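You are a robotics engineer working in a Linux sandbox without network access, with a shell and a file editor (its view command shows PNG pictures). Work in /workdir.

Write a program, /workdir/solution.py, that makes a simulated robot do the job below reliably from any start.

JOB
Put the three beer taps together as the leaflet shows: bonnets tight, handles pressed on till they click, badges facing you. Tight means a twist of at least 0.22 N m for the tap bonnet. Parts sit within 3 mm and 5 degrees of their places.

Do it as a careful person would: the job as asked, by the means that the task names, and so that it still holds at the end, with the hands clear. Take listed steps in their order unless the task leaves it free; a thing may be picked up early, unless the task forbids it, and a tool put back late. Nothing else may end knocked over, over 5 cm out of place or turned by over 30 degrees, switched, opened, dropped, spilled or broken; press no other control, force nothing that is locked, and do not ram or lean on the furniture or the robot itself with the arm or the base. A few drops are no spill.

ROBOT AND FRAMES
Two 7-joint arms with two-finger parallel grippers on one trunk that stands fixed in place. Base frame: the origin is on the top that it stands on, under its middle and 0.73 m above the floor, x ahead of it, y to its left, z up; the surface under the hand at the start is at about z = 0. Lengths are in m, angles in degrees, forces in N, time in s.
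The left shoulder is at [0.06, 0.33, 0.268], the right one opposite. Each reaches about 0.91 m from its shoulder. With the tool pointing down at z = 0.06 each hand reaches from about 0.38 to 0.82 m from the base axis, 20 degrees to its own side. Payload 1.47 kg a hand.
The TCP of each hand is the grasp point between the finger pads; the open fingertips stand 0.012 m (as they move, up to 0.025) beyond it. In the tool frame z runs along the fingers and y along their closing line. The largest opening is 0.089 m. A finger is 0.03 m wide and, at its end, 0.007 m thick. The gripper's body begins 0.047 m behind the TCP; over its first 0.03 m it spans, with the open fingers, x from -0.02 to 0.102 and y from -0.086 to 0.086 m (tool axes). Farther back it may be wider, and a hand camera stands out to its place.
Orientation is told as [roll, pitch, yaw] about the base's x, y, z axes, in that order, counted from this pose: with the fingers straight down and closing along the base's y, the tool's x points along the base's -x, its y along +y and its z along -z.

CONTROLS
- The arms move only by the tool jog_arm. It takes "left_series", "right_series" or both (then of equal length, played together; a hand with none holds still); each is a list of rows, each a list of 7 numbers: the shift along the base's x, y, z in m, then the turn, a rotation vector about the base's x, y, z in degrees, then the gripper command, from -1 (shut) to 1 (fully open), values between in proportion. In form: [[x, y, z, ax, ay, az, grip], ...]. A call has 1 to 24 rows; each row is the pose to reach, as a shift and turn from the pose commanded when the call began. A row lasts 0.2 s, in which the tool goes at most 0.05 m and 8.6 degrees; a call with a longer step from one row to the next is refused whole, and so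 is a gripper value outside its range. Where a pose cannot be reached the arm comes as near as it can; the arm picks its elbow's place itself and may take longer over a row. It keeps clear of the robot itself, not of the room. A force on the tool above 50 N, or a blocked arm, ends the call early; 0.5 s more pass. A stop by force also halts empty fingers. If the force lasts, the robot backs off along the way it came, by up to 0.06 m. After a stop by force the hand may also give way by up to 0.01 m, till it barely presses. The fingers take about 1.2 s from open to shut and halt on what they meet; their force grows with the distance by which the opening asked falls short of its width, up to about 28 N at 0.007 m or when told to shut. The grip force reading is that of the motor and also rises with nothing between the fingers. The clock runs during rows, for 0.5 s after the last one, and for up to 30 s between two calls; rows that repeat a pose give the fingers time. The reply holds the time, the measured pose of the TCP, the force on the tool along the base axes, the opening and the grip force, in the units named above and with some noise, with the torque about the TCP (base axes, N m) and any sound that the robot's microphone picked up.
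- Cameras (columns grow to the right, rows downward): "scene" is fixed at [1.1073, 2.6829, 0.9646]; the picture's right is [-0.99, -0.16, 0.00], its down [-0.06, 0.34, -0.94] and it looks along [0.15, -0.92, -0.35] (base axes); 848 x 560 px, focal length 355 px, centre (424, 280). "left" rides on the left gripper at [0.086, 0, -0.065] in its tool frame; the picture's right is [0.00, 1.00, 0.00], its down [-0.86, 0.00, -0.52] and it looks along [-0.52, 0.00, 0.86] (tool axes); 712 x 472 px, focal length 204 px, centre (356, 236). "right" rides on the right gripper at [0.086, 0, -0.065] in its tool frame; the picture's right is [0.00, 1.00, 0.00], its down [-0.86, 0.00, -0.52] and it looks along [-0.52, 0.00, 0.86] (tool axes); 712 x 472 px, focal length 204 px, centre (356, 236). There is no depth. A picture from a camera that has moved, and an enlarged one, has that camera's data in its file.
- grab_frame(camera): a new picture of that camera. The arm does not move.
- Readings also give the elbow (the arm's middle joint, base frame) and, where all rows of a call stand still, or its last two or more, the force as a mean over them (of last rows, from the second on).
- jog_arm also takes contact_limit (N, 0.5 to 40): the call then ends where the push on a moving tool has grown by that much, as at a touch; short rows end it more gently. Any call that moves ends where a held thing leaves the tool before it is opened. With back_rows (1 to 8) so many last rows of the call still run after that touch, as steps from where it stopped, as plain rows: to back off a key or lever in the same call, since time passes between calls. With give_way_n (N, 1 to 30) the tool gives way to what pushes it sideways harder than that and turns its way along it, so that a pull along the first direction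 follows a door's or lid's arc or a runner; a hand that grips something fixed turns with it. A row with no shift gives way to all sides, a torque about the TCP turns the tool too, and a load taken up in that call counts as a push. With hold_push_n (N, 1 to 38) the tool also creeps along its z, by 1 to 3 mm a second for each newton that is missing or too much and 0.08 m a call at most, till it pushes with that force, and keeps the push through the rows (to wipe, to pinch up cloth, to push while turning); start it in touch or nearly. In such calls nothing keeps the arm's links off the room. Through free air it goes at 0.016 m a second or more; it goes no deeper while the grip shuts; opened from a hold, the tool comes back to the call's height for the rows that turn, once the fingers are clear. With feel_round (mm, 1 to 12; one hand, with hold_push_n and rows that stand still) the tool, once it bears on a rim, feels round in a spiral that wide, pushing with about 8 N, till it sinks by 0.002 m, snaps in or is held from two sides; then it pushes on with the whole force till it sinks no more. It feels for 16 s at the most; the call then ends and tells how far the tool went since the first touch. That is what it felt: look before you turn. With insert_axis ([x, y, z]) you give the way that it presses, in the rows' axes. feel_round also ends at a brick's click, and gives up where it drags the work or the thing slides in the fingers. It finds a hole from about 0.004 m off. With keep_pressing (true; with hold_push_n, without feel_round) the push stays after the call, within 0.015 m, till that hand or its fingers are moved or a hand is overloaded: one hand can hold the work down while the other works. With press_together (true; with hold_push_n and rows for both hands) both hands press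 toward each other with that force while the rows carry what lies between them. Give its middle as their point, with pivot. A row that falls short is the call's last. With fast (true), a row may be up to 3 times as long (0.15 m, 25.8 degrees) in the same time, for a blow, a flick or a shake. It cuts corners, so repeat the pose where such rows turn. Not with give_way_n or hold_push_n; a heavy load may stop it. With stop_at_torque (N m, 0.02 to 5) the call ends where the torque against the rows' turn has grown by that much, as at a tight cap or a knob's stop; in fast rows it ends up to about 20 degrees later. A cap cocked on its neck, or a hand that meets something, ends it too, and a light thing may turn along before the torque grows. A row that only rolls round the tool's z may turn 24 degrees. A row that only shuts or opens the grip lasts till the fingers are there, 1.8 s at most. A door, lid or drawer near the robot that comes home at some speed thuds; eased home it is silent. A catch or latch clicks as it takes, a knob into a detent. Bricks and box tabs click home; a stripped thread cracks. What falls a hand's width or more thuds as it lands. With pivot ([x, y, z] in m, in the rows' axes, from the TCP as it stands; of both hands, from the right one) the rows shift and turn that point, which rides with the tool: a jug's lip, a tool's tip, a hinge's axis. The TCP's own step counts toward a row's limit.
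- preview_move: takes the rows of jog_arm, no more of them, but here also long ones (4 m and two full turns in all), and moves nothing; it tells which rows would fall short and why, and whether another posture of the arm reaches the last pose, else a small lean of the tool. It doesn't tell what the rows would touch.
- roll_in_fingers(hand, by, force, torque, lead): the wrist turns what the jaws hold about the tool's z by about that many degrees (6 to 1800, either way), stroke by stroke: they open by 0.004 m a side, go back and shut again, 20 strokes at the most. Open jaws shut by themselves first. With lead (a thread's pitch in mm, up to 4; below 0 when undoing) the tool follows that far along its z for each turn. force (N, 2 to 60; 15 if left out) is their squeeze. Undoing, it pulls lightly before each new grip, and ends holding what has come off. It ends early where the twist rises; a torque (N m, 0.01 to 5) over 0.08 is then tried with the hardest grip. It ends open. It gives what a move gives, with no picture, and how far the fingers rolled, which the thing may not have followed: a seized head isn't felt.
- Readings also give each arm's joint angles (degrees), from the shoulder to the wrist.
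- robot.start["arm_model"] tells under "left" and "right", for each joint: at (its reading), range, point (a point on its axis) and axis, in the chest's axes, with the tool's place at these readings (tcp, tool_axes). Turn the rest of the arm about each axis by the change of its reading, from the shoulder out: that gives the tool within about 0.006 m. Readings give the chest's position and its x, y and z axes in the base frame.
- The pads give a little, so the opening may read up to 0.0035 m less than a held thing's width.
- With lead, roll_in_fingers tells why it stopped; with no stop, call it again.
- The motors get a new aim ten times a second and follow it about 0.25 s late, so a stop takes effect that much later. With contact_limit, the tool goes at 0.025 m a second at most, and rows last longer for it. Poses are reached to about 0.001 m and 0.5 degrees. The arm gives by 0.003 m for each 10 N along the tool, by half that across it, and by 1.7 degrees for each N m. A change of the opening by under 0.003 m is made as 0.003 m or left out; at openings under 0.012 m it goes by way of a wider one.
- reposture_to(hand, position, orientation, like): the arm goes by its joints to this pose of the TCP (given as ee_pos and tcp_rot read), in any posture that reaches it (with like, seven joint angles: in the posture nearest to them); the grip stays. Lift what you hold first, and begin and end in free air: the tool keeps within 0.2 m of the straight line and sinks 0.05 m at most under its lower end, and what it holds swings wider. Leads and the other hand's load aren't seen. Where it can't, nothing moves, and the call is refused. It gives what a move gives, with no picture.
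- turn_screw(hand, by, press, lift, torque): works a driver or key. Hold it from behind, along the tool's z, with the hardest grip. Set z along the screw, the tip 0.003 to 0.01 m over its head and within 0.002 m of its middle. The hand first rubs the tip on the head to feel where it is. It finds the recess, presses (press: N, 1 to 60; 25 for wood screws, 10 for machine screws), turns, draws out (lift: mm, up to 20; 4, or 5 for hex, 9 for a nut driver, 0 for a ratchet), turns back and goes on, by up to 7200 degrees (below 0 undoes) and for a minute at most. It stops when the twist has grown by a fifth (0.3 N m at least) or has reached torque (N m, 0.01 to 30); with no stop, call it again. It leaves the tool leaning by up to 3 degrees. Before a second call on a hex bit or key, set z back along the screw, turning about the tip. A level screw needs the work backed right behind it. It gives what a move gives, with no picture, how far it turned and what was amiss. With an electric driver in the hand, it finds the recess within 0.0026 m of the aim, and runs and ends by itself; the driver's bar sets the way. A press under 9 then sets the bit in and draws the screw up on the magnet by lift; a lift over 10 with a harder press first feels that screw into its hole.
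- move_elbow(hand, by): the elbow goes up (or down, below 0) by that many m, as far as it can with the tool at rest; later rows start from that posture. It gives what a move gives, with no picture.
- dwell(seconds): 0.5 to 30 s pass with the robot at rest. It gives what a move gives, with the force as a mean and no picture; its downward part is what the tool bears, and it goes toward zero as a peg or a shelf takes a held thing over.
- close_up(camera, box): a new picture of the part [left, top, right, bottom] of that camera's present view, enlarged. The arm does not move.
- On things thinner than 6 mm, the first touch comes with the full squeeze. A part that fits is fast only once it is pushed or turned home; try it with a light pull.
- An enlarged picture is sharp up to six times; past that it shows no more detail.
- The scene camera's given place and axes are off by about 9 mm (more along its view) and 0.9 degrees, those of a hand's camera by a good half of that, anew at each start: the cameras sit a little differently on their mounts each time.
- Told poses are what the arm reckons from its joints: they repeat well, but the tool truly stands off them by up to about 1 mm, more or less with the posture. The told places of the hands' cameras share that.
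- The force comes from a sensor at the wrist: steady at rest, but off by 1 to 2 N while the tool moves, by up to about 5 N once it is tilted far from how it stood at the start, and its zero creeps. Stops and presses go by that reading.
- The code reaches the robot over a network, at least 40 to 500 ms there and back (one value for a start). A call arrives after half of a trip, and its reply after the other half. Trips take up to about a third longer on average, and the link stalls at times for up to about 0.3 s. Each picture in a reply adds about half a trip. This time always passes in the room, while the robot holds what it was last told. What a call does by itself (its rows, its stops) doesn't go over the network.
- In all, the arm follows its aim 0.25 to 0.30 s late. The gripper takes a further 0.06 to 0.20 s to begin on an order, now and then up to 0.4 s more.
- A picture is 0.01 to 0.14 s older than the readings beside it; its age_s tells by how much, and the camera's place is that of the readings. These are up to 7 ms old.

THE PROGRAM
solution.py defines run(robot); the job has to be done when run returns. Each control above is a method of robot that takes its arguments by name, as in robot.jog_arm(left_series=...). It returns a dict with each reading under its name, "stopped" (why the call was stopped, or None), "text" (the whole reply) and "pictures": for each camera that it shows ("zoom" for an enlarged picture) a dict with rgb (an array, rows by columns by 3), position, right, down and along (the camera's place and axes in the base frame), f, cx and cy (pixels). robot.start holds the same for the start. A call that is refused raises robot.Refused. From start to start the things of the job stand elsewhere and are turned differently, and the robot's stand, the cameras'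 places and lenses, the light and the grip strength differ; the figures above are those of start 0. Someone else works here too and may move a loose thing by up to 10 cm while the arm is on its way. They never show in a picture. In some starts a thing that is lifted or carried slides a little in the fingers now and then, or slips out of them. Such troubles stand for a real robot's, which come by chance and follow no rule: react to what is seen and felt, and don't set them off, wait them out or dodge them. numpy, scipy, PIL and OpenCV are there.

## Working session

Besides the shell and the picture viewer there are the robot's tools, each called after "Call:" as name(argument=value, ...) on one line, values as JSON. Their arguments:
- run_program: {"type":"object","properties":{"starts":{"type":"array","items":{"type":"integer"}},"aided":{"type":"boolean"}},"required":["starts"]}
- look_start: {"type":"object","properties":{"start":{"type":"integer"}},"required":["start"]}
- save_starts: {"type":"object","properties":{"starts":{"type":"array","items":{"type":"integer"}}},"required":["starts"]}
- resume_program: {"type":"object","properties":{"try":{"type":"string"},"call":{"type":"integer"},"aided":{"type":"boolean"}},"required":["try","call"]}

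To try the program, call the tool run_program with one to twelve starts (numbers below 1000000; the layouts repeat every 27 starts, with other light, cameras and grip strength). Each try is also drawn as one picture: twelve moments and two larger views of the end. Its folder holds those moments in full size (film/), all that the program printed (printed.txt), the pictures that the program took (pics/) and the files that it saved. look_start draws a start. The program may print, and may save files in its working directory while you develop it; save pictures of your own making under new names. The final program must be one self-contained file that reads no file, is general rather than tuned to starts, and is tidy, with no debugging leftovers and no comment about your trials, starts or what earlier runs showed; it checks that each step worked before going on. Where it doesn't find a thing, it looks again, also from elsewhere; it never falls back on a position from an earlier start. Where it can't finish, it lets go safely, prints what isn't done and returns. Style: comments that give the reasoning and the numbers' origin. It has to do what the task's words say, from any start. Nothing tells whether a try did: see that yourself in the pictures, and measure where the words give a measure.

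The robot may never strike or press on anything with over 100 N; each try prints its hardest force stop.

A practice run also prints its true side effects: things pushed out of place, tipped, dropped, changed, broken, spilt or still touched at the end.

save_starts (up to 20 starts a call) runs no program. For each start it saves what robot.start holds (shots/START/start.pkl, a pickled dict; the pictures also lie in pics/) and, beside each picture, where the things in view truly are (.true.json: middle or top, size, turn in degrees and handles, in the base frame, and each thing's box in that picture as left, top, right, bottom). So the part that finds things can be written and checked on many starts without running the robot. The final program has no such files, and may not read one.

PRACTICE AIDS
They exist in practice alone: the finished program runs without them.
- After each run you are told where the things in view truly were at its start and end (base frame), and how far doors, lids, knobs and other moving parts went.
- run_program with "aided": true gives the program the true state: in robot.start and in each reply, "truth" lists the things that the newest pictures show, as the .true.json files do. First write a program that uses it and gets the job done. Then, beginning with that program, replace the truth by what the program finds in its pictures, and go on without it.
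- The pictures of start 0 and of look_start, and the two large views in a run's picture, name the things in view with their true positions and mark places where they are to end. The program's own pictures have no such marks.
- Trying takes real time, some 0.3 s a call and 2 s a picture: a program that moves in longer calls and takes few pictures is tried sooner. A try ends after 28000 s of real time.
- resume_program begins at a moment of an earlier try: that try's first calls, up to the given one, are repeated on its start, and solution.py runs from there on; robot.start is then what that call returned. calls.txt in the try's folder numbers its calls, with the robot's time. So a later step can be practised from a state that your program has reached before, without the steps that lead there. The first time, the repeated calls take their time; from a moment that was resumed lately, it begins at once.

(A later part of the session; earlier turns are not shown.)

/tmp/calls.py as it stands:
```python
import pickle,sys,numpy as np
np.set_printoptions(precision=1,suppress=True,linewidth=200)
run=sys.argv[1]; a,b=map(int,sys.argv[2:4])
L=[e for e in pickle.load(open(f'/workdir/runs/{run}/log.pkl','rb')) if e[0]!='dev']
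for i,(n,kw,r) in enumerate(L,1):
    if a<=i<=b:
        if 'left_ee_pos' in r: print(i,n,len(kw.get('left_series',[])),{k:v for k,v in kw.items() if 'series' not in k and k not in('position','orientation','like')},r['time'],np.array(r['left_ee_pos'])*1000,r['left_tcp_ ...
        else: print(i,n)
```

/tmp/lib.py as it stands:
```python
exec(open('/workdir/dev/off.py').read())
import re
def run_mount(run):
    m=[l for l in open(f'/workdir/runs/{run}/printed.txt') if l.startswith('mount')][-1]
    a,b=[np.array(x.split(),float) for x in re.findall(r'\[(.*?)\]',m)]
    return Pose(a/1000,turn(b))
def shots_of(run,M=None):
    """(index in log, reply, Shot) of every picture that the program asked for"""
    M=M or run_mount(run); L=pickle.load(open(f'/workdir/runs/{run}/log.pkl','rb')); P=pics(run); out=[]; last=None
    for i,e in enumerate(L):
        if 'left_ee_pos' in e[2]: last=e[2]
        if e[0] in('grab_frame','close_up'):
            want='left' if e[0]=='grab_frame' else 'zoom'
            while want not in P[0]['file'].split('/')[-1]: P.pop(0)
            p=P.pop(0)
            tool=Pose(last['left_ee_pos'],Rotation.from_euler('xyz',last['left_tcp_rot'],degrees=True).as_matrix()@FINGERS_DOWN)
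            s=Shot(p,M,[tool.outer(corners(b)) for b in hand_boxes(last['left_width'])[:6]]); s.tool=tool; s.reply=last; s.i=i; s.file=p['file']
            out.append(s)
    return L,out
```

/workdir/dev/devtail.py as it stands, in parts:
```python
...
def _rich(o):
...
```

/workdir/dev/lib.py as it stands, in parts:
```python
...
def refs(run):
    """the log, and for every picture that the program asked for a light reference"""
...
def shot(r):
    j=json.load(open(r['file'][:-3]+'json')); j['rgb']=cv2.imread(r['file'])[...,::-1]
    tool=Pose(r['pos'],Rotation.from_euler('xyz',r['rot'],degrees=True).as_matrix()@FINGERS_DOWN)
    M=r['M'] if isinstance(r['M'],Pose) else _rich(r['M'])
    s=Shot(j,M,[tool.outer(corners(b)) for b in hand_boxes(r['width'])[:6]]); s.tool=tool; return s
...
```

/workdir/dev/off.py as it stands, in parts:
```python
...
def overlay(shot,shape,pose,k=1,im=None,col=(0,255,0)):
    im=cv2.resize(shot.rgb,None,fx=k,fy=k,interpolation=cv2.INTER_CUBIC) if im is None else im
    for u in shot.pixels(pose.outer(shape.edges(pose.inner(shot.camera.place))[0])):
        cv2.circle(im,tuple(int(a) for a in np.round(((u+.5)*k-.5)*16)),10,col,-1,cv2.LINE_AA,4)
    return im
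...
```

```bash
cd /workdir; cat dev/src/3_find.py; cat dev/devtail.py; cat dev/lib.py dev/replay.py /tmp/t1.py; cat dev/off.py | head -60
```

```text
# ------------------------------------------------------------------------------------------------
# Finding the font and the parts that stand ready
# ------------------------------------------------------------------------------------------------

# Middle hue and half width in degrees, and the saturation from which the colour counts. They are
# the parts' own colours, widened for the cameras' colour cast.
HUES = {'teal': (170, 30, 0.2), 'orange': (24, 17, 0.36), 'purple': (292, 30, 0.25),
        'red': (4, 11, 0.5), 'brass': (39, 12, 0.48)}

# The colours of the parts that are alike for all taps.
MATERIALS = {'piston': 'grey', 'seal': 'red', 'bonnet': 'grey', 'collar': 'brass'}

# Parts known by their ring-shaped top, with the radius of its hole.
RINGS = {'seal': 0.005, 'collar': 0.005, 'bonnet': 0.0053}

# Least score of a likely place, and least share of the edges, for a part to count as found. A
# real part shows 45 % of its edges and more (the rest mirror or melt into what is behind them).
LEAST_SCORE = {'piston': 0.12, 'seal': 0.2, 'collar': 0.2, 'bonnet': 0.3, 'handle': 0.2,
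               'badge': 0.2}
LEAST_SUPPORT = 0.38

# How far to look for edges, step by step, when a place is known roughly and when it is known well.
ROUGH = 0.004, 0.002, 0.0012, 0.0007
FINE = 0.0015, 0.001, 0.0007


def tint(rgb, colour):
    """How much of this colour each pixel has, from 0 to 1."""
    hsv = cv2.cvtColor(rgb.reshape(1, -1, 3).astype(np.float32) / 255, cv2.COLOR_RGB2HSV)
    hue, saturation, value = np.moveaxis(hsv.reshape(rgb.shape), -1, 0)
    if colour == 'grey':
        return np.clip((0.35 - saturation) / 0.1, 0, 1)
    middle, width, least = HUES[colour]
    off = abs(wrapped(hue - middle)) / width
    # The brown counter has the hue of orange, so orange must be vivid as well.
    vivid = saturation * value / (0.4 if colour == 'orange' else 0.12)
    return (np.clip(3 * (1 - off), 0, 1) * np.clip((saturation - least) / 0.12, 0, 1)
            * np.clip(vivid, 0, 1) ** 2)


def filled(shots, colour, points):
    """How surely each point lies inside a thing of this colour: all views must agree."""
    total, count = 0.0, 0.0
    for shot in shots:
        pixels = shot.pixels(points)
        shown = shot.shows(pixels)
        total = total + shown * np.log(0.1 + 0.9 * tint(shot.sample(shot.rgb, pixels), colour))
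        count = count + shown
    return (count >= 2) * np.maximum(np.exp(total / np.maximum(count, 1)) - 0.1, 0) / 0.9


def contrast(image, inside, around):
    """Mean of an image under one mask less its mean under another, at every point."""
    kernel = inside / inside.sum() - around / around.sum()
    return cv2.filter2D(image.astype(np.float32), -1, kernel)


def standing(shots, kind, colour, middle, half, floor):
    """Likely poses of upright parts of a kind on a level surface, with their scores."""
    shape = SHAPES[kind]
    if kind in RINGS:
        colour, hole = MATERIALS[kind], RINGS[kind]
        grid = level_grid(middle, half, floor + shape.height, 0.001)
        face = circle((hole + shape.radius) / 2, 0, 16)[0]
        tops = peaks(grid, ring_scores(shots, grid, (hole, shape.radius)), 0.02, 10)
        return [(Pose(top - shape.height * UP),
                 score * np.sqrt(filled(shots, colour, top + face).mean())) for top, score in tops]
    if kind == 'piston':
        # The end of the stem, right above the shoulder of the body.
        grid = level_grid(middle, half, floor, 0.001)
        scores = (ring_scores(shots, grid + shape.height * UP, (0.0035,))
                  + ring_scores(shots, grid + 0.0295 * UP, (shape.radius,))) / 2
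        return [(Pose(foot), score) for foot, score in peaks(grid, scores, 0.01, 12)]
    # A handle and a badge share their colour. Cut level at the badge's middle and near the top,
    # the one is a disc and the other a bar, each with nothing round it.
    grid = level_grid(middle, half, floor, 0.002)
    x, y = np.mgrid[-24:25, -24:25] * 0.002
    waist, top = (filled(shots, colour, grid + z * UP) for z in (0.049, 0.074))
    if kind == 'handle':
        r = np.hypot(x, y)
        scores = (contrast(waist, r < 0.009, (r > 0.016) & (r < 0.028))
                  + contrast(top, r < 0.011, (r > 0.014) & (r < 0.022))) / 2
        return [(Pose(foot), score) for foot, score in peaks(grid, scores, 0.05, 2)]
    found = []
    for yaw in range(-90, 90, 4):
        axes = turn(yaw * UP)
        deep, wide = (abs(x * axes[0, k] + y * axes[1, k]) for k in (0, 1))
        scores = 0.0
        for cut, half_width in ((waist, 0.028), (top, 0.015)):
            near = (deep < 0.014) & (wide < half_width + 0.012)
            apart = (deep > 0.007) | (wide > half_width + 0.003)
            scores = scores + contrast(cut, (deep < 0.004) & (wide < half_width), near & apart) / 2
        found += [(Pose(foot, axes), score) for foot, score in peaks(grid, scores, 0.05, 2)]
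    found.sort(key=lambda f: -f[1])
    return found[:1] + [f for f in found if norm(f[0].place - found[0][0].place) > 0.05][:1]


def refined(shots, kind, pose, reaches=ROUGH):
    """An upright thing's pose fitted to its edges, and the share of them that is there."""
    return fit_edges(shots, SHAPES[kind],
                     lambda x: Pose(pose.place + x[:3], turn(x[3] * UP) @ pose.axes),
                     [0.003, 0.003, 0.003, 4], reaches)


def leaning(shots, kind, pose, tilt, height=0.008):
    """Like refined, but a badge may lean by about tilt, about the middle of its slot or about its
    point at another height."""
    pivot = pose.outer(height * UP)

    def posed(x):
        swing = turn((tilt + x[3]) * pose.axes[:, 1] * (kind == 'badge'))
        return Pose(pivot + swing @ (pose.place - pivot) + x[:3], swing @ pose.axes)

    return fit_edges(shots, SHAPES[kind], posed, [0.002, 0.002, 0.003, 3], ROUGH)


def in_stand(shots, kind, pose, reaches, height=0.008):
    """Like refined; but a badge that has been knocked leans in its rack, by up to 12 degrees."""
    fit = refined(shots, kind, pose, reaches)
    if kind == 'badge':
        other = max((leaning(shots, kind, pose, tilt, height) for tilt in (-11, -6, 6, 11)),
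                    key=lambda fit: fit[1])
        # With one more number to fit, a lean always does a little better.
        if other[1] > fit[1] + 0.05:
            return other
    return fit


def find_parts(shots, kind, colour, middle, half, floors):
    """The upright parts of a kind in an area: one of each colour, else up to three."""
    found = []
    for floor in floors:
        for pose, score in standing(shots, kind, colour, middle, half, floor):
            if score > LEAST_SCORE[kind]:
                # It is the disc that was seen of a badge, not its foot.
                pose, support = in_stand(shots, kind, pose, ROUGH if colour else FINE,
                                         SHAPES['badge'].middle)
                if support > LEAST_SUPPORT and abs(pose.place[2] - floor) < 0.005:
                    found.append((support * score, pose))
    parts = []
    for _, pose in sorted(found, key=lambda f: -f[0]):
        if all(norm(pose.place - part.pose.place) > 0.012 for part in parts):
            parts.append(Part(kind, colour, pose))
    return parts[:1 if colour else 3]


def find_font(shots, middle, half):
    """The font's pose, from three rims in a row with sockets behind them, or None."""
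    grid = level_grid(middle, half, RIM, 0.001)
    rings = peaks(grid, ring_scores(shots, grid, (0.0137, 0.0084)), 0.03, 6)
    options = []
    for left, centre, right in itertools.permutations([p for p, s in rings if s > 0.25], 3):
        if abs(norm(right - left) - 2 * PITCH) < 0.004 and norm(left + right - 2 * centre) < 0.005:
            across = unit(right - left)
            font = Pose((left + centre + right) / 3 - RIM * UP,
                        np.c_[np.cross(across, UP), across, UP])
            sockets = [font @ Pose([-SOCKET_BACK, y, SOCKET_TOP]) for y in (-PITCH, 0, PITCH)]
            options.append((sum(refined(shots, 'socket', s, FINE)[1] for s in sockets), font))
    return max(options, key=lambda o: o[0])[1] if options else None


def read_colours(shot, font):
    """The taps' colours from left to right as the leaflet's drawings show them, or None."""
    # The leaflet lies in shade, so ink is judged against the paper and at an even brightness.
    soft = cv2.GaussianBlur(shot.rgb.astype(np.float32), (0, 0), 0.8)
    height, width = soft.shape[:2]
    ink = soft / np.percentile(soft[height // 3:, width // 4:-width // 4], 70, axis=(0, 1))
    light = ink.max(axis=2)
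    even = 200 * ink / (light[..., None] + 0.05)
    blobs = {}
    for colour in COLOURS:
        mask = (tint(even, colour) > 0.5) & (light > 0.12)
        _, _, stats, centres = cv2.connectedComponentsWithStats(mask.astype(np.uint8))
        blobs[colour] = [(c, area) for c, area in zip(centres, stats[:, 4]) if 15 < area < 4000]
    left, right = shot.pixels(font.outer([[-0.15, -0.1, 0.05], [-0.15, 0.1, 0.05]]))
    votes = {}
    # A drawing of the taps has three blobs of like size, evenly spaced in a row behind the font.
    for order in itertools.permutations(COLOURS):
        for trio in itertools.product(*(blobs[colour] for colour in order)):
            (a, b, c), areas = zip(*trio)
            span = norm(c - a)
            if (max(areas) < 2 * min(areas) and span < 12 * np.sqrt(min(areas))
                    and (c - a) @ unit(right - left) > 0.8 * span
                    and norm(a + c - 2 * b) < 0.2 * span and (shot.rays(b) @ font.axes)[0] < 0):
                votes[order] = votes.get(order, 0) + min(areas)
    return max(votes, key=votes.get) if votes else None


def printed(shot, pose):
    """Whether the face of a badge on its x side bears the print.

    The print has a thin white ring near the rim, over 20 grey levels lighter than the ground on
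    either side of it; the back is plain to within the picture's grain.
    """
    rings = [circle(r, 0.004, 60)[0][:, [2, 0, 1]] + SHAPES['badge'].middle * UP
             for r in np.arange(0.023, 0.0286, 0.0003)]
    pixels = shot.pixels(pose.outer(rings))
    light = shot.sample(shot.rgb, pixels).min(axis=2).astype(float)
    light = light[:, shot.shows(pixels).all(axis=0)]
    ridge = light[4:-4] - np.maximum(light[:-8], light[8:])
    print('   print', light.shape[1], light.shape[1] and np.median(ridge.max(axis=0)))  #dbg
    return light.shape[1] >= 15 and np.median(ridge.max(axis=0)) > 8


# ------------------------------------------------------------------------------------------------
# Finding a part that has fallen or been moved
# ------------------------------------------------------------------------------------------------

# The ways in which a part may rest, as its tilt and its roll about its own axis: first on a level
# floor, then leaning on something. A lying handle rests on its foot and on its thick end, 3 degrees
# off level.
ATTITUDES = {
    'piston': ([(0, 0), (90, 0)], [(tilt, 0) for tilt in (20, 38, 56, 74, 106, 122)]),
    'seal': ([(0, 0), (90, 0)], [(22, 0), (45, 0), (68, 0)]),
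    'bonnet': ([(0, 0), (90, 0), (180, 0)], [(tilt, 0) for tilt in (22, 45, 68, 112, 135, 158)]),
    'collar': ([(0, 0), (90, 0)], [(22, 0), (45, 0), (68, 0)]),
    'handle': ([(0, 0), (87, 0)], [(tilt, 0) for tilt in (20, 38, 56, 72, 102, 118)]),
    'badge': ([(0, 0), (90, 0)],
              [(tilt, roll) for tilt in (75, 90, 105) for roll in (-16, 0, 16)] + [(55, 0), (125, 0)]),
}

# With all poses free to try, other things show up to half of a part's edges by chance.
SURE_SUPPORT = 0.58


def changes(before, after, grid, known):
    """How much each point of a level grid differs between two rounds of the same views.

    known holds clouds of points round things that are known to have come or gone. Shadows and
    reflections change in some views only, so the median over the views is taken.
    """
    cuts = []
    for old, new in zip(before, after):
        # Each is laid on the grid by its own pose, as the arm repeats a pose to half a degree only.
        then, now = old.pixels(grid), new.pixels(grid)
        change = np.linalg.norm(old.sample(old.soft, then) - new.sample(new.soft, now), axis=2)
        explained = cv2.dilate(new.covered(known), np.ones((5, 5), np.uint8))
        counts = old.shows(then) & new.shows(now) & (new.sample(explained, now) == 0)
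        # Averaged over about the size of the smallest part.
        total, share = (cv2.GaussianBlur(a.astype(np.float32), (0, 0), 2.5)
                        for a in (change * counts, counts))
        cuts.append(np.ma.array(total / np.maximum(share, 0.5), mask=share < 0.3))
    cuts = np.ma.array(cuts)
    return np.ma.median(cuts, axis=0).filled(0) * (cuts.count(axis=0) >= 2)


def stray_scores(before, after, grid, known, colour):
    """How likely a part of this colour has come to lie at each point of a level grid."""
    def tinted(shots):
        pixels = [shot.pixels(grid - 0.006 * UP) for shot in shots]
        cuts = np.ma.array([np.ma.array(tint(shot.sample(shot.rgb, at), colour), mask=~shot.shows(at))
                            for shot, at in zip(shots, pixels)])
        return cv2.GaussianBlur(np.ma.median(cuts, axis=0).filled(0).astype(np.float32), (0, 0), 2.5)

    # It may lie just where another part stood, and steel shows its colour badly; so neither a
    # change that is explained nor one without the colour is ruled out.
    change = changes(before, after, grid, known) + 0.4 * changes(before, after, grid, [])
    return change * (0.2 + np.maximum(tinted(after) - tinted(before), 0))


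def flat_edges(shots, grid):
    """Where the counter shows an edge from above: of a board, a peg, the tray, or its own."""
    cuts = []
    for shot in shots:
        pixels = shot.pixels(grid)
        cuts.append(np.ma.array(shot.sample(shot.soft, pixels),
                                mask=np.dstack([~shot.shows(pixels)] * 3)))
    # The median wipes out what is tall, which shows at another place in each view.
    plan = cv2.GaussianBlur(np.ma.median(np.ma.array(cuts), axis=0).filled(0), (0, 0), 1)
    # The wood's grain stays under 15 levels from cell to cell; a board's edge has 40 and more.
    steps = cv2.morphologyEx(plan, cv2.MORPH_GRADIENT, np.ones((3, 3)))
    return np.linalg.norm(steps, axis=2) > 25


def resting_poses(shape, attitudes):
    """A part at these tilts and rolls and at all headings, each time with its middle above the
    origin and its lowest point at z = 0."""
    # The end of a long part moves far with its heading, so that is tried in finer steps.
    step = 6 if shape.height > 0.03 else 12
    poses = []
    for tilt, roll in attitudes:
        headings = range(0, 360, step)
        if tilt % 180 == 0:
            headings = range(0, 180, 10) if isinstance(shape, Badge) else [0]
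        for yaw in headings:
            axes = turn(yaw * UP) @ turn([0, tilt, 0]) @ turn(roll * UP)
            middle = axes[:, 2] * shape.height / 2
            poses.append(Pose([-middle[0], -middle[1], -(shape.skin @ axes[2]).min()], axes))
    return poses


def find_fallen(shots, kind, spot, taken):
    """A part that rests in any way near a spot, but with its middle at none of the taken places.

    Gives its pose and the share of its edges that is there.
    """
    shape = SHAPES[kind]
    if kind == 'badge':
        # The white ring of its print, 1.5 mm wide, would be taken for its outline.
        shape = SHAPES['whole badge']
        shots = [shot.without_lines(0.0028 * shot.scale(spot)) for shot in shots]
    grid = level_grid(spot, [0.014 + 0.3 * shape.height] * 2, 0, 0.002).reshape(-1, 3)
    for place in taken:
        grid = grid[np.linalg.norm((grid - place)[:, :2], axis=1) > 0.012]
    # Edges are smeared over 1 mm so that none is missed between the points of the grid.
    fields = [cv2.GaussianBlur(grain(shot.soft, 2), (0, 0), 0.001 * shot.scale(spot))
              for shot in shots]

    def slid(pose):
        """The pose slid to where its edges show best, and how well that is."""
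        total, count = 0.0, 0
        for shot, field in zip(shots, fields):
            points, _, along = (a[::3] for a in shot.edges(shape, pose.shifted(spot * [1, 1, 0])))
            wanted = np.c_[along[:, 0] ** 2 - along[:, 1] ** 2, -2 * along[:, 0] * along[:, 1]]
            seen = shot.sample(field, shot.pixels(grid[:, None] + pose.outer(points)))
            total, count = total + np.einsum('gpk,pk->g', seen, wanted), count + len(points)
        # Dividing by the root favours neither poses with few edges in view nor those with many.
        return total.max() / np.sqrt(count), pose.shifted(grid[total.argmax()])

    def fitted(start):
        middle = start.outer(shape.height / 2 * UP)

        def posed(x):
            swing = turn(x[3:])
            return Pose(middle + x[:3] + swing @ (start.place - middle), swing @ start.axes)

        # The last reach is no finer than the bonnet's flutes are deep.
        pose, support = fit_edges(shots, shape, posed, [0.004] * 3 + [12] * 3,
                                  (0.004, 0.003, 0.002, 0.0013, 0.001))
        return support * sum(len(shot.edges(shape, pose)[0]) for shot in shots) ** 0.25, support, pose

    found = [(0.0, 0.0, Pose(spot))]
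    for attitudes in ATTITUDES[kind] if len(grid) else ():
        likely = [slid(rest.shifted(floor * UP))
                  for rest in resting_poses(shape, attitudes) for floor in (0, BOARD, TRAY)]
        found += [fitted(pose) for _, pose in sorted(likely, key=lambda option: -option[0])[:10]]
        found.sort(key=lambda fit: -fit[0])
        print('   fallen', [('%.2f' % m, '%.2f' % s, int(p.tilt()), int(heading(p.axes[:, 2]))) for m, s, p in found[:4]])  #dbg
        if found[0][1] > SURE_SUPPORT:
            break
    return found[0][2], found[0][1]

# ---------------- development harness (not part of the final program) ----------------
import pickle, time as _time, traceback, os, copy
np.set_printoptions(precision=2, suppress=True, linewidth=250)
_LOG = []
def _things():
    for e in _LOG[::-1]:
        tr = e[2].get('truth')
        if tr: return tr['things'] if isinstance(tr, dict) else tr
    return []
def _plain(o):
    if isinstance(o, Shot): return dict(_c='Shot', **{k: _plain(v) for k, v in o.__dict__.items() if k not in ('soft', 'hidden')})
    if isinstance(o, Part): return dict(_c='Part', kind=o.kind, colour=o.colour, pose=_plain(o.pose))
    if isinstance(o, (Pose, Tap)): return dict(_c=type(o).__name__, **{k: _plain(v) for k, v in o.__dict__.items()})
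    if isinstance(o, (list, tuple)): return [_plain(v) for v in o]
    if isinstance(o, dict): return {k: _plain(v) for k, v in o.items()}
    return o
def _rich(o):
    if isinstance(o, list): return [_rich(v) for v in o]
    if isinstance(o, dict):
        d = {k: _rich(v) for k, v in o.items()}
        if '_c' not in d: return d
        c = globals()[d.pop('_c')]
        if c is Part: return Part(**d)
        x = c.__new__(c); x.__dict__.update(d)
        if c is Shot:
            x.soft = cv2.GaussianBlur(16 * np.sqrt(x.rgb.astype(np.float32) + 4), (0, 0), 0.7); x.hidden = x.covered(x.fingers)
        return x
    return o
def _save(name, o): pickle.dump(_plain(o), open(name + '.pkl', 'wb'))
def _ncalls(): return len([e for e in _LOG if e[0] != 'dev'])
def DEV(job, what, part, extra=None):
    n = _ncalls()
    if what == 'mount':
        if not os.path.exists('views.pkl'): _save('views', job.views)
        skip = ('hand', 'space', 'views', 'latest', 'robot', 'reply')
        _LOG.append(('dev', dict(what=what, n=n, kind=part.kind, tap=extra.name, state=copy.deepcopy(_plain([{k: v for k, v in o.__dict__.items() if k not in skip} for o in (job, job.hand, job.space)]))), {}))
    elif what == 'trouble':
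        job.hand.look()
        print('     at', job.hand.pose.place * 1000, job.hand.width, 'call', n)
        for t in _things():
            if part.kind in t['name']: print('     truth', t['name'], t['centre'], 'tilt', t['tilt'], 'yaw', t.get('yaw'))
    elif what == 'search': _save(f'search{n}', extra)
    elif what in ('identify', 'check'):
        near = [t for t in _things() if part.kind in t['name'] and norm(t['centre'] - part.middle()) < 0.06]
        if what == 'identify':
            _save(f'identify{n}', (*extra, part, near))
            for t in near: print('     truth', t['centre'], 'tilt', t['tilt'], 'yaw', t.get('yaw'))
        else: _LOG.append(('dev', dict(what=what, n=n, part=_plain(part), tap=copy.deepcopy(_plain(extra[1])), truth=near), {}))
    elif what == 'held':
        c = job.hand.pose.outer(part.middle())
        for t in _things():
            if part.kind in t['name'] and norm(t['centre'] - c) < 0.03: print('     truth-minus-belief', (t['centre'] - c) * 1000, 'tilt', t['tilt'])
class _Spy:
    def __init__(s, r): s._r = r; s.start = r.start; s.Refused = r.Refused
    def __getattr__(s, name):
        def call(**kw):
            t = _time.time(); rep = getattr(s._r, name)(**kw); rep['real'] = _time.time() - t; rep['pics'] = list(rep.get('pictures', {}))
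            _LOG.append((name, kw, {k: v for k, v in rep.items() if k != 'pictures'}))
            if name == 'jog_arm':
                if 'heard' in rep['text'] and 'snap' not in rep['text']: print('   HEARD', [l for l in rep['text'].split('\n') if 'heard' in l])
                if 'out of reach' in rep['text']: print('   SHORT', [l for l in rep['text'].split('\n') if 'out of reach' in l])
                if rep['left_elbow'][0] < -0.125 or abs(rep['left_joint angles'][2]) > 62 or rep['left_joint angles'][0] > 36: print('   ELBOW', rep['left_elbow'], rep['left_ee_pos'], rep['left_joint angles'])
            return rep
        return call
_run = run
def run(robot):
    t = _time.time()
    try: _run(_Spy(robot))
    except Exception: traceback.print_exc(file=__import__('sys').stdout)
    finally:
        pickle.dump(_LOG, open('log.pkl', 'wb'))
        print('real time %.0f' % (_time.time() - t)); print(' ' * 1500)
exec(open('/workdir/dev/off.py').read())
import re
_src=open('/workdir/dev/devtail.py').read(); exec(_src[_src.index('def _plain'):_src.index('def _save')])
def run_mount(run):
    m=[l for l in open(f'/workdir/runs/{run}/printed.txt') if l.startswith('mount')][-1]
    a,b=[np.array(x.split(),float) for x in re.findall(r'\[(.*?)\]',m)]
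    return Pose(a/1000,turn(b))
def refs(run):
    """the log, and for every picture that the program asked for a light reference"""
    M=_plain(run_mount(run)); L=pickle.load(open(f'/workdir/runs/{run}/log.pkl','rb')); out=[]; last=None
    P=[f for f in sorted(glob.glob(f'/workdir/runs/{run}/pics/*.png'),key=lambda f:(int(f.split('/')[-1].split('_')[0]),f)) if not f.split('/')[-1].startswith('000') and 'scene' not in f.split('/')[-1]]
    for i,e in enumerate(L):
        if 'left_ee_pos' in e[2]: last=e[2]
        if e[0] in('grab_frame','close_up'):
            want='left' if e[0]=='grab_frame' else 'zoom'
            while want not in P[0].split('/')[-1]: P.pop(0)
            out.append(dict(i=i,file=P.pop(0),M=M,pos=last['left_ee_pos'],rot=last['left_tcp_rot'],width=last['left_width']))
    return L,out
def shot(r):
    j=json.load(open(r['file'][:-3]+'json')); j['rgb']=cv2.imread(r['file'])[...,::-1]
    tool=Pose(r['pos'],Rotation.from_euler('xyz',r['rot'],degrees=True).as_matrix()@FINGERS_DOWN)
    M=r['M'] if isinstance(r['M'],Pose) else _rich(r['M'])
    s=Shot(j,M,[tool.outer(corners(b)) for b in hand_boxes(r['width'])[:6]]); s.tool=tool; return s
def case(name): return _rich(pickle.load(open(f'/workdir/data/{name}.pkl','rb')))
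def cases(): return sorted([f.split('/')[-1][:-4] for f in glob.glob('/workdir/data/*_*.pkl')],key=lambda n:tuple(map(int,n.split('_'))))
exec(open('/workdir/dev/lib.py').read())
class Fake:
    def __init__(s): s.stance=s.pose=Stance([.3,.8,.3],-240); s.width=.03; s.camera=Pose([.0862,0,-.0653]); s.n=0
    def go(s,g,step=0): s.stance=s.pose=g; s.n+=1
    def untwist(s): pass
    def reaches(s,x): return True
def restore(run,call):
    """the job as it was at the last mount before this call"""
    L=pickle.load(open(f'/workdir/runs/{run}/log.pkl','rb'))
    st=_rich([e[1] for e in L if e[0]=='dev' and e[1]['what']=='mount' and e[1]['n']<=call][-1]['state'])
    job=Job.__new__(Job); job.__dict__.update(st[0]); job.hand=Fake(); job.space=Space(job.hand); job.space.__dict__.update(st[2])
    job.views=_rich(pickle.load(open(f'/workdir/runs/{run}/views.pkl','rb')))
    S=[f for f in sorted(glob.glob(f'/workdir/runs/{run}/search*.pkl'),key=lambda f:int(re.findall(r'(\d+)\.pkl',f)[0])) if int(re.findall(r'(\d+)\.pkl',f)[0])<=call]
    job.latest=_rich(pickle.load(open(S[-1],'rb')))[1] if S else [s for _,s in job.views]
    return job,L
exec(open('/workdir/dev/replay.py').read())
L,S=refs('031_start60')
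k=[i for i,e in enumerate(L) if e[0]=='dev' and e[1]['what']=='mount' and e[1]['kind']=='badge'][1]
Z=[r for r in S if r['i']>k][:5]
for r in Z: print(r['file'].split('/')[-1],r['pos'])
tr=[t for t in L[Z[3]['i']][2]['truth']['things'] if 'badge' in t['name']] if isinstance(L[Z[3]['i']][2]['truth'],dict) else [t for t in L[Z[3]['i']][2]['truth'] if 'badge' in t['name']]
for t in tr: print(t)
sh=[shot(r) for r in Z]
for col in COLOURS:
    for pose,score in standing(sh[2:],'badge',col,np.array([.4135,.55]),(.13,.13),BOARD):
        print(col,pose.place,heading(pose.axes[:,0]),score,[(p.place*1000,round(p.tilt()),round(heading(p.axes[:,0])),round(s,2)) for p,s in [refined(sh[2:],'badge',pose),in_stand(sh[2:],'badge',pose,ROUGH,.049)]])
pose=standing(sh[2:],'badge','orange',np.array([.4135,.55]),(.13,.13),BOARD)[0][0]
p,s=in_stand(sh[2:],'badge',pose,ROUGH,.049)
up=Pose(p.place,turn(heading(p.axes[:,0])*UP))
q,s=in_stand(sh[:2],'badge',up,ROUGH); print(q.place,q.tilt(),s)
cv2.imwrite('/tmp/v.png',np.hstack([crop(x,SHAPES['badge'],p) for x in sh])[...,::-1])
import sys,pickle,glob,json,time,numpy as np,cv2
np.set_printoptions(precision=4,suppress=True,linewidth=170)
for f in sorted(glob.glob('/workdir/dev/src/*.py')): exec(compile(open(f).read(),f,'exec'))
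sys.path.insert(0,'/workdir/dev')
from vis import CAL
from sheet import sheet
from truth import truth
def mount(s): c=np.array(CAL[s]); return Pose(c[:3]/1000,turn(c[3:]))
def load(s,run='008'): return {l['tag']:Shot(l['pic'],mount(s)) for l in pickle.load(open(f'/workdir/runs/{run}_start{s}/log.pkl','rb'))}
def overlay(shot,shape,pose,k=1,im=None,col=(0,255,0)):
    im=cv2.resize(shot.rgb,None,fx=k,fy=k,interpolation=cv2.INTER_CUBIC) if im is None else im
    for u in shot.pixels(pose.outer(shape.edges(pose.inner(shot.camera.place))[0])):
        cv2.circle(im,tuple(int(a) for a in np.round(((u+.5)*k-.5)*16)),10,col,-1,cv2.LINE_AA,4)
    return im
def crop(shot,shape,pose,n=300,half=None):
    P=shot.pixels(pose.outer(shape.edges(pose.inner(shot.camera.place))[0])); c=(P.max(0)+P.min(0))/2; h=half or (P.max(0)-P.min(0)).max()*0.65
    k=n/2/h; M=np.array([[k,0,n/2-k*c[0]],[0,k,n/2-k*c[1]]]); im=cv2.warpAffine(shot.rgb,M,(n,n),flags=cv2.INTER_CUBIC)
    for u in (P-c)*k+n/2: cv2.circle(im,tuple(int(a) for a in np.round(u*16)),10,(0,255,0),-1,cv2.LINE_AA,4)
    return im
def pics(run):
    out=[]
    for f in sorted(glob.glob(f'/workdir/runs/{run}/pics/*.png')):
        if f.split('/')[-1].startswith('000') or 'scene' in f: continue
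        j=json.load(open(f[:-3]+'json')); j['rgb']=cv2.imread(f)[...,::-1]; j['file']=f; out.append(j)
    return out
```

```bash
cd /workdir; cat > /tmp/t2.py <<'E'
exec(open('/workdir/dev/replay.py').read())
L,S=refs('032_start39')
ck=[(i,e[1]) for i,e in enumerate(L) if e[0]=='dev' and e[1]['what']=='check' and e[1]['part']['kind']=='seal']
ims=[]
for i,c in ck[:2]+ck[-1:]:
    Z=[r for r in S if r['i']<i][-2:]
    part=_rich(c['part']); print(c['truth'], [r['file'] for r in Z])
    sh=[shot(r) for r in Z]
    ims.append(np.hstack([x.rgb[:, 120:-120] for x in sh]+[overlay(sh[1],part.shape,part.pose)[:,120:-120]]))
cv2.imwrite('/tmp/v.png',np.vstack(ims)[...,::-1])
E
python3 /tmp/t2.py
```

```text
[{'name': 'red seal', 'centre': [0.26, 0.55, 0.147], 'size': [0.022, 0.022, 0.009], 'yaw': 100.0, 'tilt': 2, 'foot_top_z': [0.142, 0.152]}] ['/workdir/runs/032_start39/pics/237_zoom.png', '/workdir/runs/032_start39/pics/239_zoom.png']
[{'name': 'red seal', 'centre': [0.26, 0.55, 0.147], 'size': [0.022, 0.022, 0.009], 'yaw': 100.0, 'tilt': 2, 'foot_top_z': [0.142, 0.152]}] ['/workdir/runs/032_start39/pics/241_zoom.png', '/workdir/runs/032_start39/pics/243_zoom.png']
[{'name': 'red seal', 'centre': [0.261, 0.64, 0.11], 'size': [0.022, 0.022, 0.009], 'yaw': 103.0, 'tilt': 0, 'foot_top_z': [0.105, 0.114]}] ['/workdir/runs/032_start39/pics/534_zoom.png', '/workdir/runs/032_start39/pics/536_zoom.png']
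```

View /tmp/v.png

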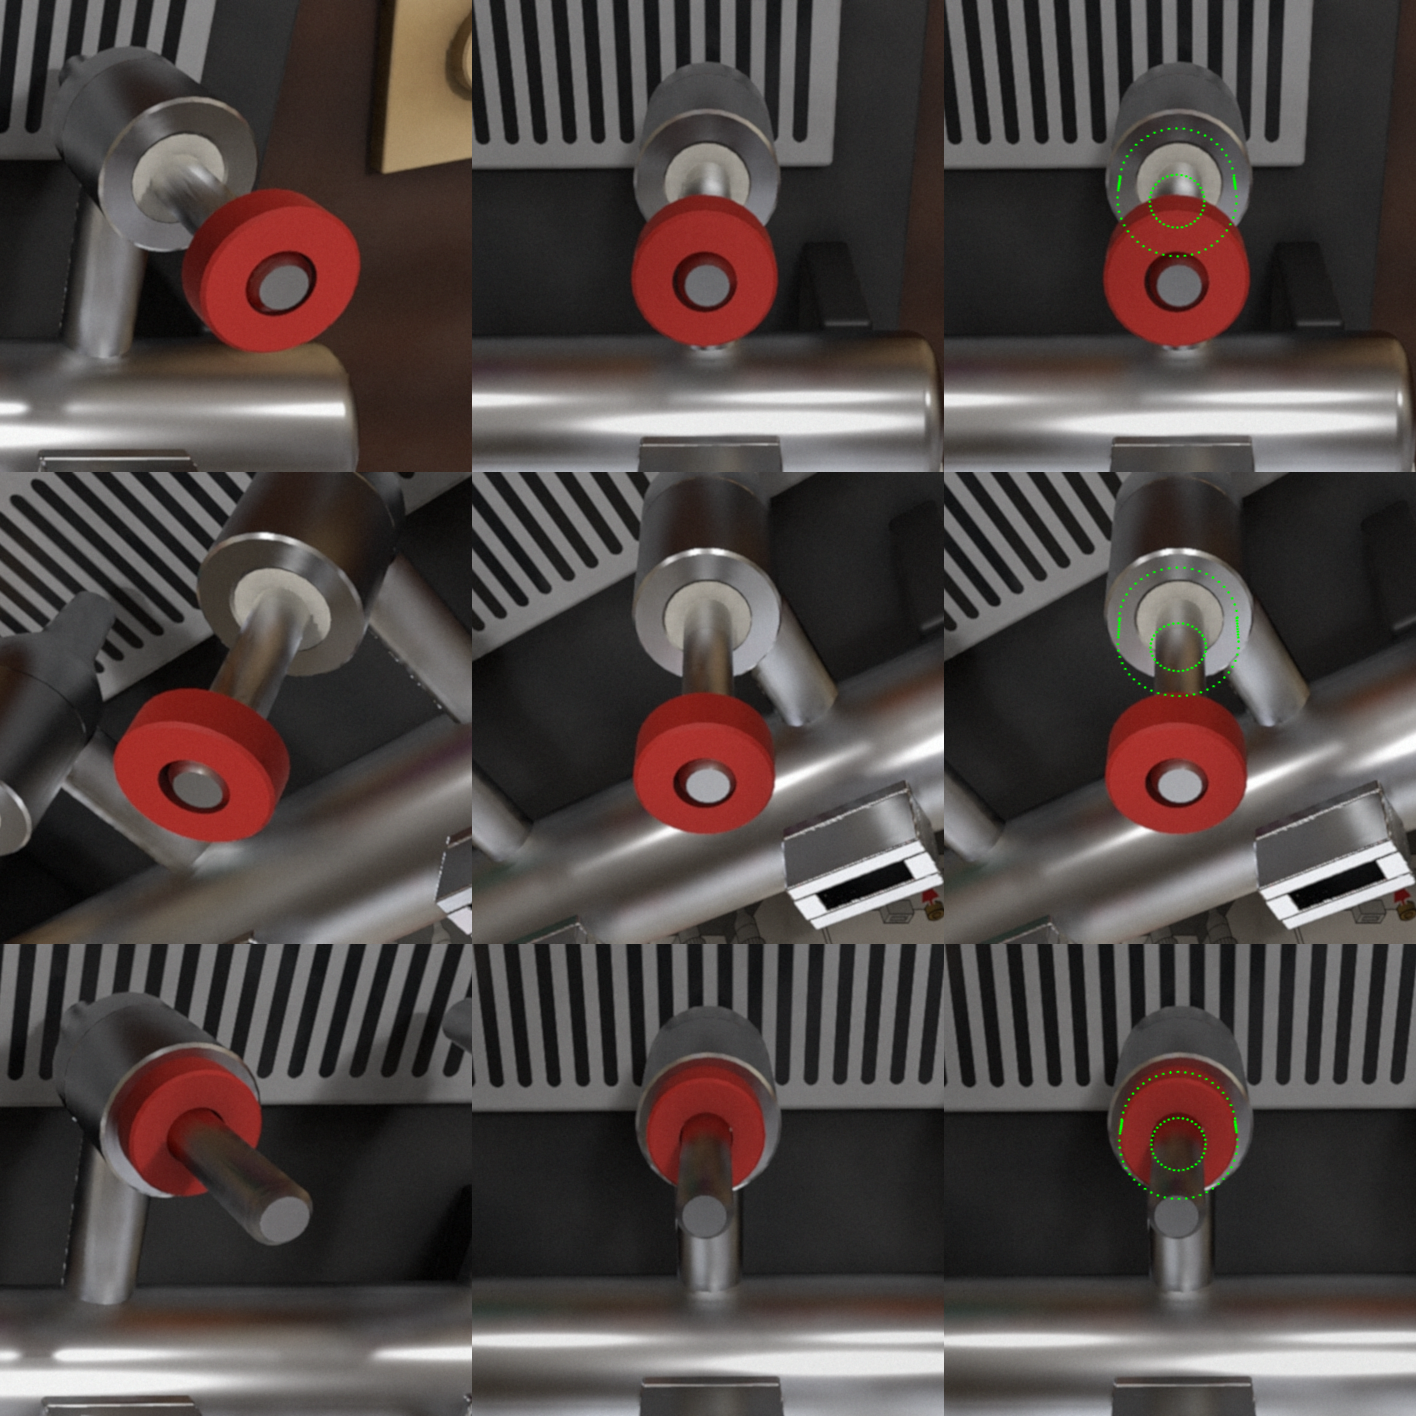

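```bash
cd /workdir; python3 /tmp/calls.py 032_start39 396 407 | cut -c1-160;  python3 /tmp/calls.py 032_start39 439 452 | cut -c1-160
```

```text
396 jog_arm 2 {} 632.6 [259.4 549.8 202.9] [-0.3, 0.0, -179.9] [0.1, 0.2, -0.6] 0.0127 None []
397 jog_arm 3 {'contact_limit': 4} 635.9 [259.7 550.2 147.9] [-0.2, 0.0, -180.0] [-0.3, 0.2, 0.5] 0.0127 stopped in row 2 (left hand): the force on the tool cha
398 jog_arm 1 {} 636.9 [259.9 550.4 147.8] [0.1, 0.0, 179.6] [-2.1, 0.9, 5.3] 0.0127 None []
399 jog_arm 1 {} 637.9 [259.9 550.5 147.8] [0.2, 0.1, 179.5] [-2.6, -2.1, 12.0] 0.0127 None []
400 jog_arm 1 {} 638.9 [259.9 550.6 147.7] [0.2, 0.1, 179.5] [-4.7, -2.2, 17.9] 0.0131 None []
401 jog_arm 1 {} 640.0 [259.9 550.7 147.6] [0.2, 0.2, 179.5] [-4.6, -4.7, 23.9] 0.0137 None []
402 jog_arm 1 {} 640.9 [259.7 550.6 147.6] [0.0, 0.5, 179.5] [-4.4, -3.6, 28.7] 0.0131 None []
403 jog_arm 1 {} 641.9 [259.6 550.5 147.6] [-0.2, 0.7, 179.5] [-3.9, -3.8, 33.6] 0.0137 None []
404 jog_arm 1 {} 642.9 [259.5 550.4 147.5] [-0.3, 0.9, 179.5] [-2.4, -3.7, 36.4] 0.0137 None []
405 jog_arm 1 {} 643.9 [259.5 550.2 147.5] [-0.4, 0.9, 179.5] [-3.7, -3.6, 40.2] 0.0137 None []
406 jog_arm 5 {} 645.7 [254.8 544.5 176.5] [0.2, -0.1, 179.5] [0.2, 0.3, -0.2] 0.0127 None []
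407 jog_arm 3 {} 647.2 [251.3 484.1 205.2] [-0.1, 0.1, -179.9] [0.2, 0.3, -0.5] 0.0127 None []
439 jog_arm 2 {} 684.5 [260.2 549.4 202.9] [0.0, 0.1, 179.8] [-0.1, 0.1, -0.6] 0.0127 None []
440 jog_arm 3 {'contact_limit': 4} 687.9 [260.2 550.1 147.7] [0.0, 0.0, 179.8] [0.1, 0.1, -0.1] 0.0127 stopped in row 2 (left hand): the force on the tool chang
441 jog_arm 1 {} 688.8 [260.5 550.4 147.6] [0.0, 0.1, 179.8] [-1.3, -1.0, 5.9] 0.0127 None []
442 jog_arm 1 {} 689.8 [260.5 550.5 147.6] [0.0, 0.2, 179.8] [-2.0, -2.2, 11.9] 0.0127 None []
443 jog_arm 1 {} 690.8 [260.7 550.5 147.5] [-0.1, 0.3, 179.8] [-3.9, -2.6, 17.8] 0.0127 None []
444 jog_arm 1 {} 691.8 [260.7 550.5 147.5] [-0.2, 0.4, 179.8] [-3.4, -2.8, 23.1] 0.0127 None []
445 jog_arm 1 {} 692.8 [260.7 550.5 147.4] [-0.3, 0.6, 179.8] [-3.4, -3.3, 28.3] 0.0131 None []
446 jog_arm 1 {} 693.9 [260.6 550.5 147.4] [-0.4, 0.8, 179.8] [-3.1, -3.8, 33.9] 0.0131 None []
447 jog_arm 1 {} 694.9 [260.5 550.3 147.3] [-0.5, 1.0, 179.8] [-2.0, -4.0, 37.0] 0.0137 None []
448 jog_arm 1 {} 695.9 [260.5 550.1 147.3] [-0.6, 1.1, 179.8] [-2.8, -2.9, 38.3] 0.0141 None []
449 jog_arm 1 {} 697.4 [260.3 550.  147.4] [-0.7, 1.1, 179.9] [-1.0, -3.9, 40.2] 0.0116 None []
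450 jog_arm 5 {} 699.3 [253.8 545.1 162.9] [-0.4, -0.2, -180.0] [0.2, 1.2, -0.9] 0.0131 stopped in row 4 (left hand): the held thing left the tool; the commande
451 grab_frame
452 jog_arm 2 {} 700.9 [253.8 545.1 162.7] [0.1, -0.2, -180.0] [0.3, -0.1, -0.7] 0.0272 None []
```

```bash
cd /workdir; grep -v "fallen \[" runs/032_start28/printed.txt | cut -c1-200 | sed -n '/===== seal left/,/===== bonnet left/p' | head -120
```

```text
===== seal left 258.1
located seal None [301.81 445.2    8.69] moved [0.34 0.09 1.34] tilt 0 1.00
last look seal [ 0.46 -0.25  0.  ] 0.95
grip seal yaw -170 lean 0 0.0215 0.0213 16.0 [-0.1  0.1 -0.1] [-35.6, -13.6, 12.2, 169.6, 6.9, 24.1, -19.8]
held seal shift [-0.3   0.2   1.85] 0.99 0.0215
     truth-minus-belief [0.6  0.3  1.36] tilt 0
down seal depth 4.6 of 47.2 [ 0.  -0.1 -0.1]
seated at [-0.65  0.09 -1.26] [-3.5 -0.7 13.1] 0
check seal [0.18 0.14 0.47] tilt 0.0 0.79
===== seal middle 331.8
located seal None [294.08 390.42   8.  ] moved [ 0.31 -0.14  0.75] tilt 0 1.00
last look seal [-0.01 -0.27  0.  ] 0.98
grip seal yaw -181 lean 0 0.0215 0.0213 16.8 [-0.4  0.1  0. ] [-25.8, -19.3, 15.3, 174.4, 12.5, 24.8, -23.5]
held seal shift [-0.7   0.48  1.1 ] 0.97 0.0215
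     truth-minus-belief [ 0.3  -0.38  1.19] tilt 0
down seal depth 6.1 of 46.8 [-0.1 -0.3  0.4]
seated at [-0.02  0.25 -2.93] [-2.  -1.7 21.2] 0
check seal [0.28 0.41 2.22] tilt 0.0 0.73
pushed home [0.23 0.44 0.32] [-3.7 -5.8 39.1] 0
===== seal middle 438.0
check seal [0.41 0.21 0.23] tilt 0.0 0.72
===== seal right 443.7
located seal None [286.06 335.82   7.4 ] moved [-0.13 -0.2   0.23] tilt 0 1.00
last look seal [ 0.08 -0.07  0.  ] 0.99
grip seal yaw -194 lean 0 0.022 0.0213 16.2 [-0.3  0.2  0.1] [-12.2, -23.5, 16.0, 177.5, 14.8, 25.8, -24.4]
   HEARD ['heard: thud']
seal of the right tap: the part left the fingers
     at [273.9 671.4 202.6] 0.0151 call 280
     truth red seal [0.318, 0.664, 0.005] tilt 0 yaw -51.0
     truth red seal [0.26, 0.64, 0.11] tilt 0 yaw 84.0
     truth red seal [0.26, 0.55, 0.11] tilt 0 yaw 73.0
===== seal right 483.6
   spot [320. 664.  14.] 98.3
identify seal [320. 664.  14.] [318.4  664.43   4.51] tilt 1 head -154 support 0.71 colour 0.51 4
     truth [0.318, 0.664, 0.005] tilt 0 yaw -51.0
A seal lies where the fingers cannot get at it.
===== bonnet left 566.5
```

```bash
cd /workdir; cat /tmp/pe0.txt /tmp/pe1.txt | grep -c OK; cat /tmp/pe0.txt /tmp/pe1.txt | grep -v OK; cat dev/plan_eval.py; for s in 41 35 43; do echo == $s; grep -v "fallen \[" runs/032_start$s/printed.txt | cut -c1-170 | grep -v -E "^(located|last look|grip|held|     truth-minus|down|   flipped|   print|mount|tap|colours|=====|seated|check|twist)" | head -30; done
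```

```text
52
0_11 bad (128,765,28) t129: STUCK 7s
1_9 han (312,609,18) t99: STUCK 21s
2_3 sea (259,698,19) t0: STUCK 23s
2_6 col (141,611,10) t90: STUCK 59s
3_2 sea (173,740,10) t0: STUCK 19s
4_1 pis (319,542,13) t89: STUCK 12s
6_2 sea (159,460,11) t89: STUCK 2s
17_1 pis (146,454,8) t90: STUCK 3s
19_3 sea (247,774,15) t33: STUCK 5s
4_10 bad (321,639,12) t92: STUCK 9s
7_2 sea (283,645,20) t0: STUCK 13s
12_0 pis (174,634,13) t90: STUCK 12s
17_4 bon (249,612,25) t178: STUCK 47s
19_0 pis (232,615,51) t36: STUCK 28s
exec(open('/workdir/dev/lib.py').read())
import io,contextlib
F={}
for i in (0,1): F.update(pickle.load(open(f'/tmp/fit{i}.pkl','rb')))
class Fake:
    def __init__(s): s.stance=s.pose=Stance([.3,.8,.3],-240); s.width=.03; s.camera=Pose([.0862,0,-.0653]); s.n=0
    def go(s,g,step=0): s.stance=s.pose=g; s.n+=1
    def untwist(s): pass
    def reaches(s,x): return True
def setup(n):
    c=case(n); job=Job.__new__(Job); job.hand=h=Fake(); job.space=sp=Space(h); job.front=-180; pass
    job.taps=c['stock']['taps']; font=Pose([*job.taps[1].rim[:2],0],job.taps[1].socket.axes)
    sp.fixed=np.vstack([font_surface(font),*map(stand_surface,c['stock']['loose'])])
    kinds=list(FITS); k=kinds.index(c['kind'])
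    sp.loose=[p for p in c['loose'] if kinds.index(p.kind)>=k]
    import os
    if os.environ.get('NOB'): sp.loose=[p for p in sp.loose if p.kind!='badge']
    sp.mounted=[t.part(q) for q in kinds[:k] for t in job.taps]
    job.views=[(None,shot(r)) for r in c['first']]; g=level_grid(*COUNTER,BOARD,.003); sp.edges=g[flat_edges([s for _,s in job.views],g)]; job.latest=[shot(r) for r in c['after']]
    return c,job,h,sp
if __name__=='__main__':
  names=sys.argv[2:] or [n for n in cases() if n in F and F[n][1]>.5]
  for n in names[int(sys.argv[1])::2]:
    c,job,h,sp=setup(n); t0=time.time()
    p=Part(c['kind'],c['colour'],_rich(F[n][0])); out='%s %s (%d,%d,%d) t%d:'%(n,p.kind[:3],*(p.middle()*1000),p.pose.tilt())
    try:
      for r in range(4):
        sp.loose.append(p)
        if not p.fallen() and standing_grasps(sp,p): out+=' OK'; break
        plan=job.plan_turn(p)
        if plan is None: out+=' STUCK'; break
        w,st=plan; out+=' [y%d l%d>%d r%d w%d -> %d,%d]'%(w.grasp.yaw,w.grasp.lean,w.next_lean,w.rounds,w.pinch.width*1000,*(st.place[:2]*1000))
        h.width=w.pinch.opening(); sp.travel(w.grasp.shifted(w.out)); sp.loose.remove(p)
        sp.held=squared_up(p,w.grasp,w.pinch); h.width=w.pinch.width; sp.travel(st.shifted(.035*UP))
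        q=Part(p.kind,p.colour,st@sp.held.pose); sp.held=None; m=q.middle(); hd=heading(q.pose.axes[:,2])
        p=settled(q,w.rounds)
        h.width=w.pinch.opening(); h.go(st.backed(.05)); sp.unsure=[p]; sp.travel(sp.viewpoint(p.middle(),outward(p.middle())+90,20,unhidden=True)); sp.unsure=[]
    except Trouble as e: out+=' !!! %s'%e
    if not out.endswith(': OK'): print(out,'%.0fs'%(time.time()-t0),flush=True)
== 41
stock 17 [('pis', 196, 322, 7, 0), ('pis', 215, 270, 7, 0), ('pis', 176, 373, 7, 0), ('sea', 237, 396, 7, 0), ('sea', 257, 344, 7, 0), ('sea', 276, 293, 8, 0), ('bon', 31
   HEARD ['heard: thud']
handle of the right tap: the part left the fingers
     at [250.1 769.4 225.6] 0.0 call 739
     truth teal tap handle [0.26, 0.55, 0.172] tilt 0 yaw 27.0
     truth orange tap handle [0.261, 0.64, 0.172] tilt 0 yaw 25.0
   spot [254. 922.  14.] 184.9
identify handle [254. 922.  14.] [257.32 896.45  18.92] tilt 87 head 95 support 0.85 colour 0.97 4
turn over handle tilt 87 yaw -75 lean 30 -> -55 0 0.01770567327409433 [ 0.  0. 45.] to [342.46 912.03  26.63] -162.56608524253224
   ELBOW [-0.087, 0.5399, 0.42] [0.2879, 0.8878, 0.0922] [-135.7, 54.5, 64.8, 119.6, 25.2, 12.0, -99.7]
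set down 4.473421354151602 [ 0.2 -0.2  0.8] [-96.4, 46.7, 27.7, 102.2, 78.6, 28.6, -134.3]
identify handle [367.05 920.64  42.27] [365.97 920.6   40.82] tilt 0 head -67 support 0.94 colour 0.86 2
   spot [188. 300.  14.] 21.1
identify badge [188. 300.  14.] [213.32 295.15  12.38] tilt 90 head -63 support 0.18 colour 0.33 3
   spot [330. 348.  14.] 18.1
identify badge [330. 348.  14.] [328.08 315.74   3.84] tilt 91 head -159 support 0.14 colour 0.07 4
   spot [204. 246.  14.] 17.9
   ELBOW [-0.0061, 0.425, 0.5432] [0.275, 0.2277, 0.113] [41.7, -30.9, -31.1, 162.5, 1.1, 56.2, -125.2]
identify badge [204. 246.  14.] [195.06 274.15   3.85] tilt 91 head -66 support 0.22 colour 0.36 4
   spot [170. 354.  14.] 16.3
   SHORT ["left hand out of reach, approached as far as the arm can: row 3 (row 3: the arm would meet the robot's body; short by 0.012 m and 0.0 degrees)"]
   SHORT ["left hand out of reach, approached as far as the arm can: row 1 (row 1: the arm would meet the robot's body; short by 0.011 m and 0.0 degrees)"]
identify badge [170. 354.  14.] [166.88 357.5    9.27] tilt 96 head 136 support 0.20 colour 0.25 3
   spot [308. 408.  14.] 16.2
identify badge [308. 408.  14.] [307.65 411.47   4.27] tilt 91 head 138 support 0.14 colour 0.07 4
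   spot [216. 924.  14.] 15.6
identify badge [216. 924.  14.] [192.39 948.3   50.01] tilt 4 head -174 support 0.16 colour 0.07 4
   spot [430. 760.  14.] 15.5
identify badge [430. 760.  14.] [391.42 781.06   2.43] tilt 89 head 96 support 0.25 colour 0.13 4
stock 1 []
== 35
stock 18 [('pis', 235, 443, 7, 0), ('pis', 183, 346, 7, 0), ('pis', 209, 395, 7, 0), ('sea', 292, 413, 7, 0), ('sea', 266, 364, 7, 0), ('sea', 241, 316, 7, 0), ('bon', 34
bonnet of the right tap: the part left the fingers
     at [346.1 311.7 124. ] 0.0032 call 483
     truth tap bonnet [0.339, 0.322, 0.019] tilt 0 yaw 59.0
     truth tap bonnet [0.26, 0.64, 0.107] tilt 0 yaw 44.0
     truth tap bonnet [0.26, 0.55, 0.108] tilt 0 yaw 40.0
   spot [346. 310.  14.] 119.4
identify bonnet [346. 310.  14.] [339.2  321.38  18.54] tilt 0 head 61 support 0.93 colour 1.00 4
     truth [0.339, 0.322, 0.019] tilt 0 yaw 59.0
All three taps are put together.
real time 1810
                                                                                                                                                                          
== 43
stock 18 [('pis', 194, 294, 8, 0), ('pis', 216, 244, 8, 0), ('pis', 172, 344, 8, 0), ('sea', 232, 370, 8, 0), ('sea', 254, 320, 8, 0), ('sea', 276, 270, 8, 0), ('bon', 28
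pushed home [-0.04 -1.85 -1.17] [-3.  -6.5 40.6] 0
FELT [ -1.7   -0.97 -15.93] [ 0.4 -0.2  1. ] False
All three taps are put together.
real time 1651
                                                                                                                                                                          
```

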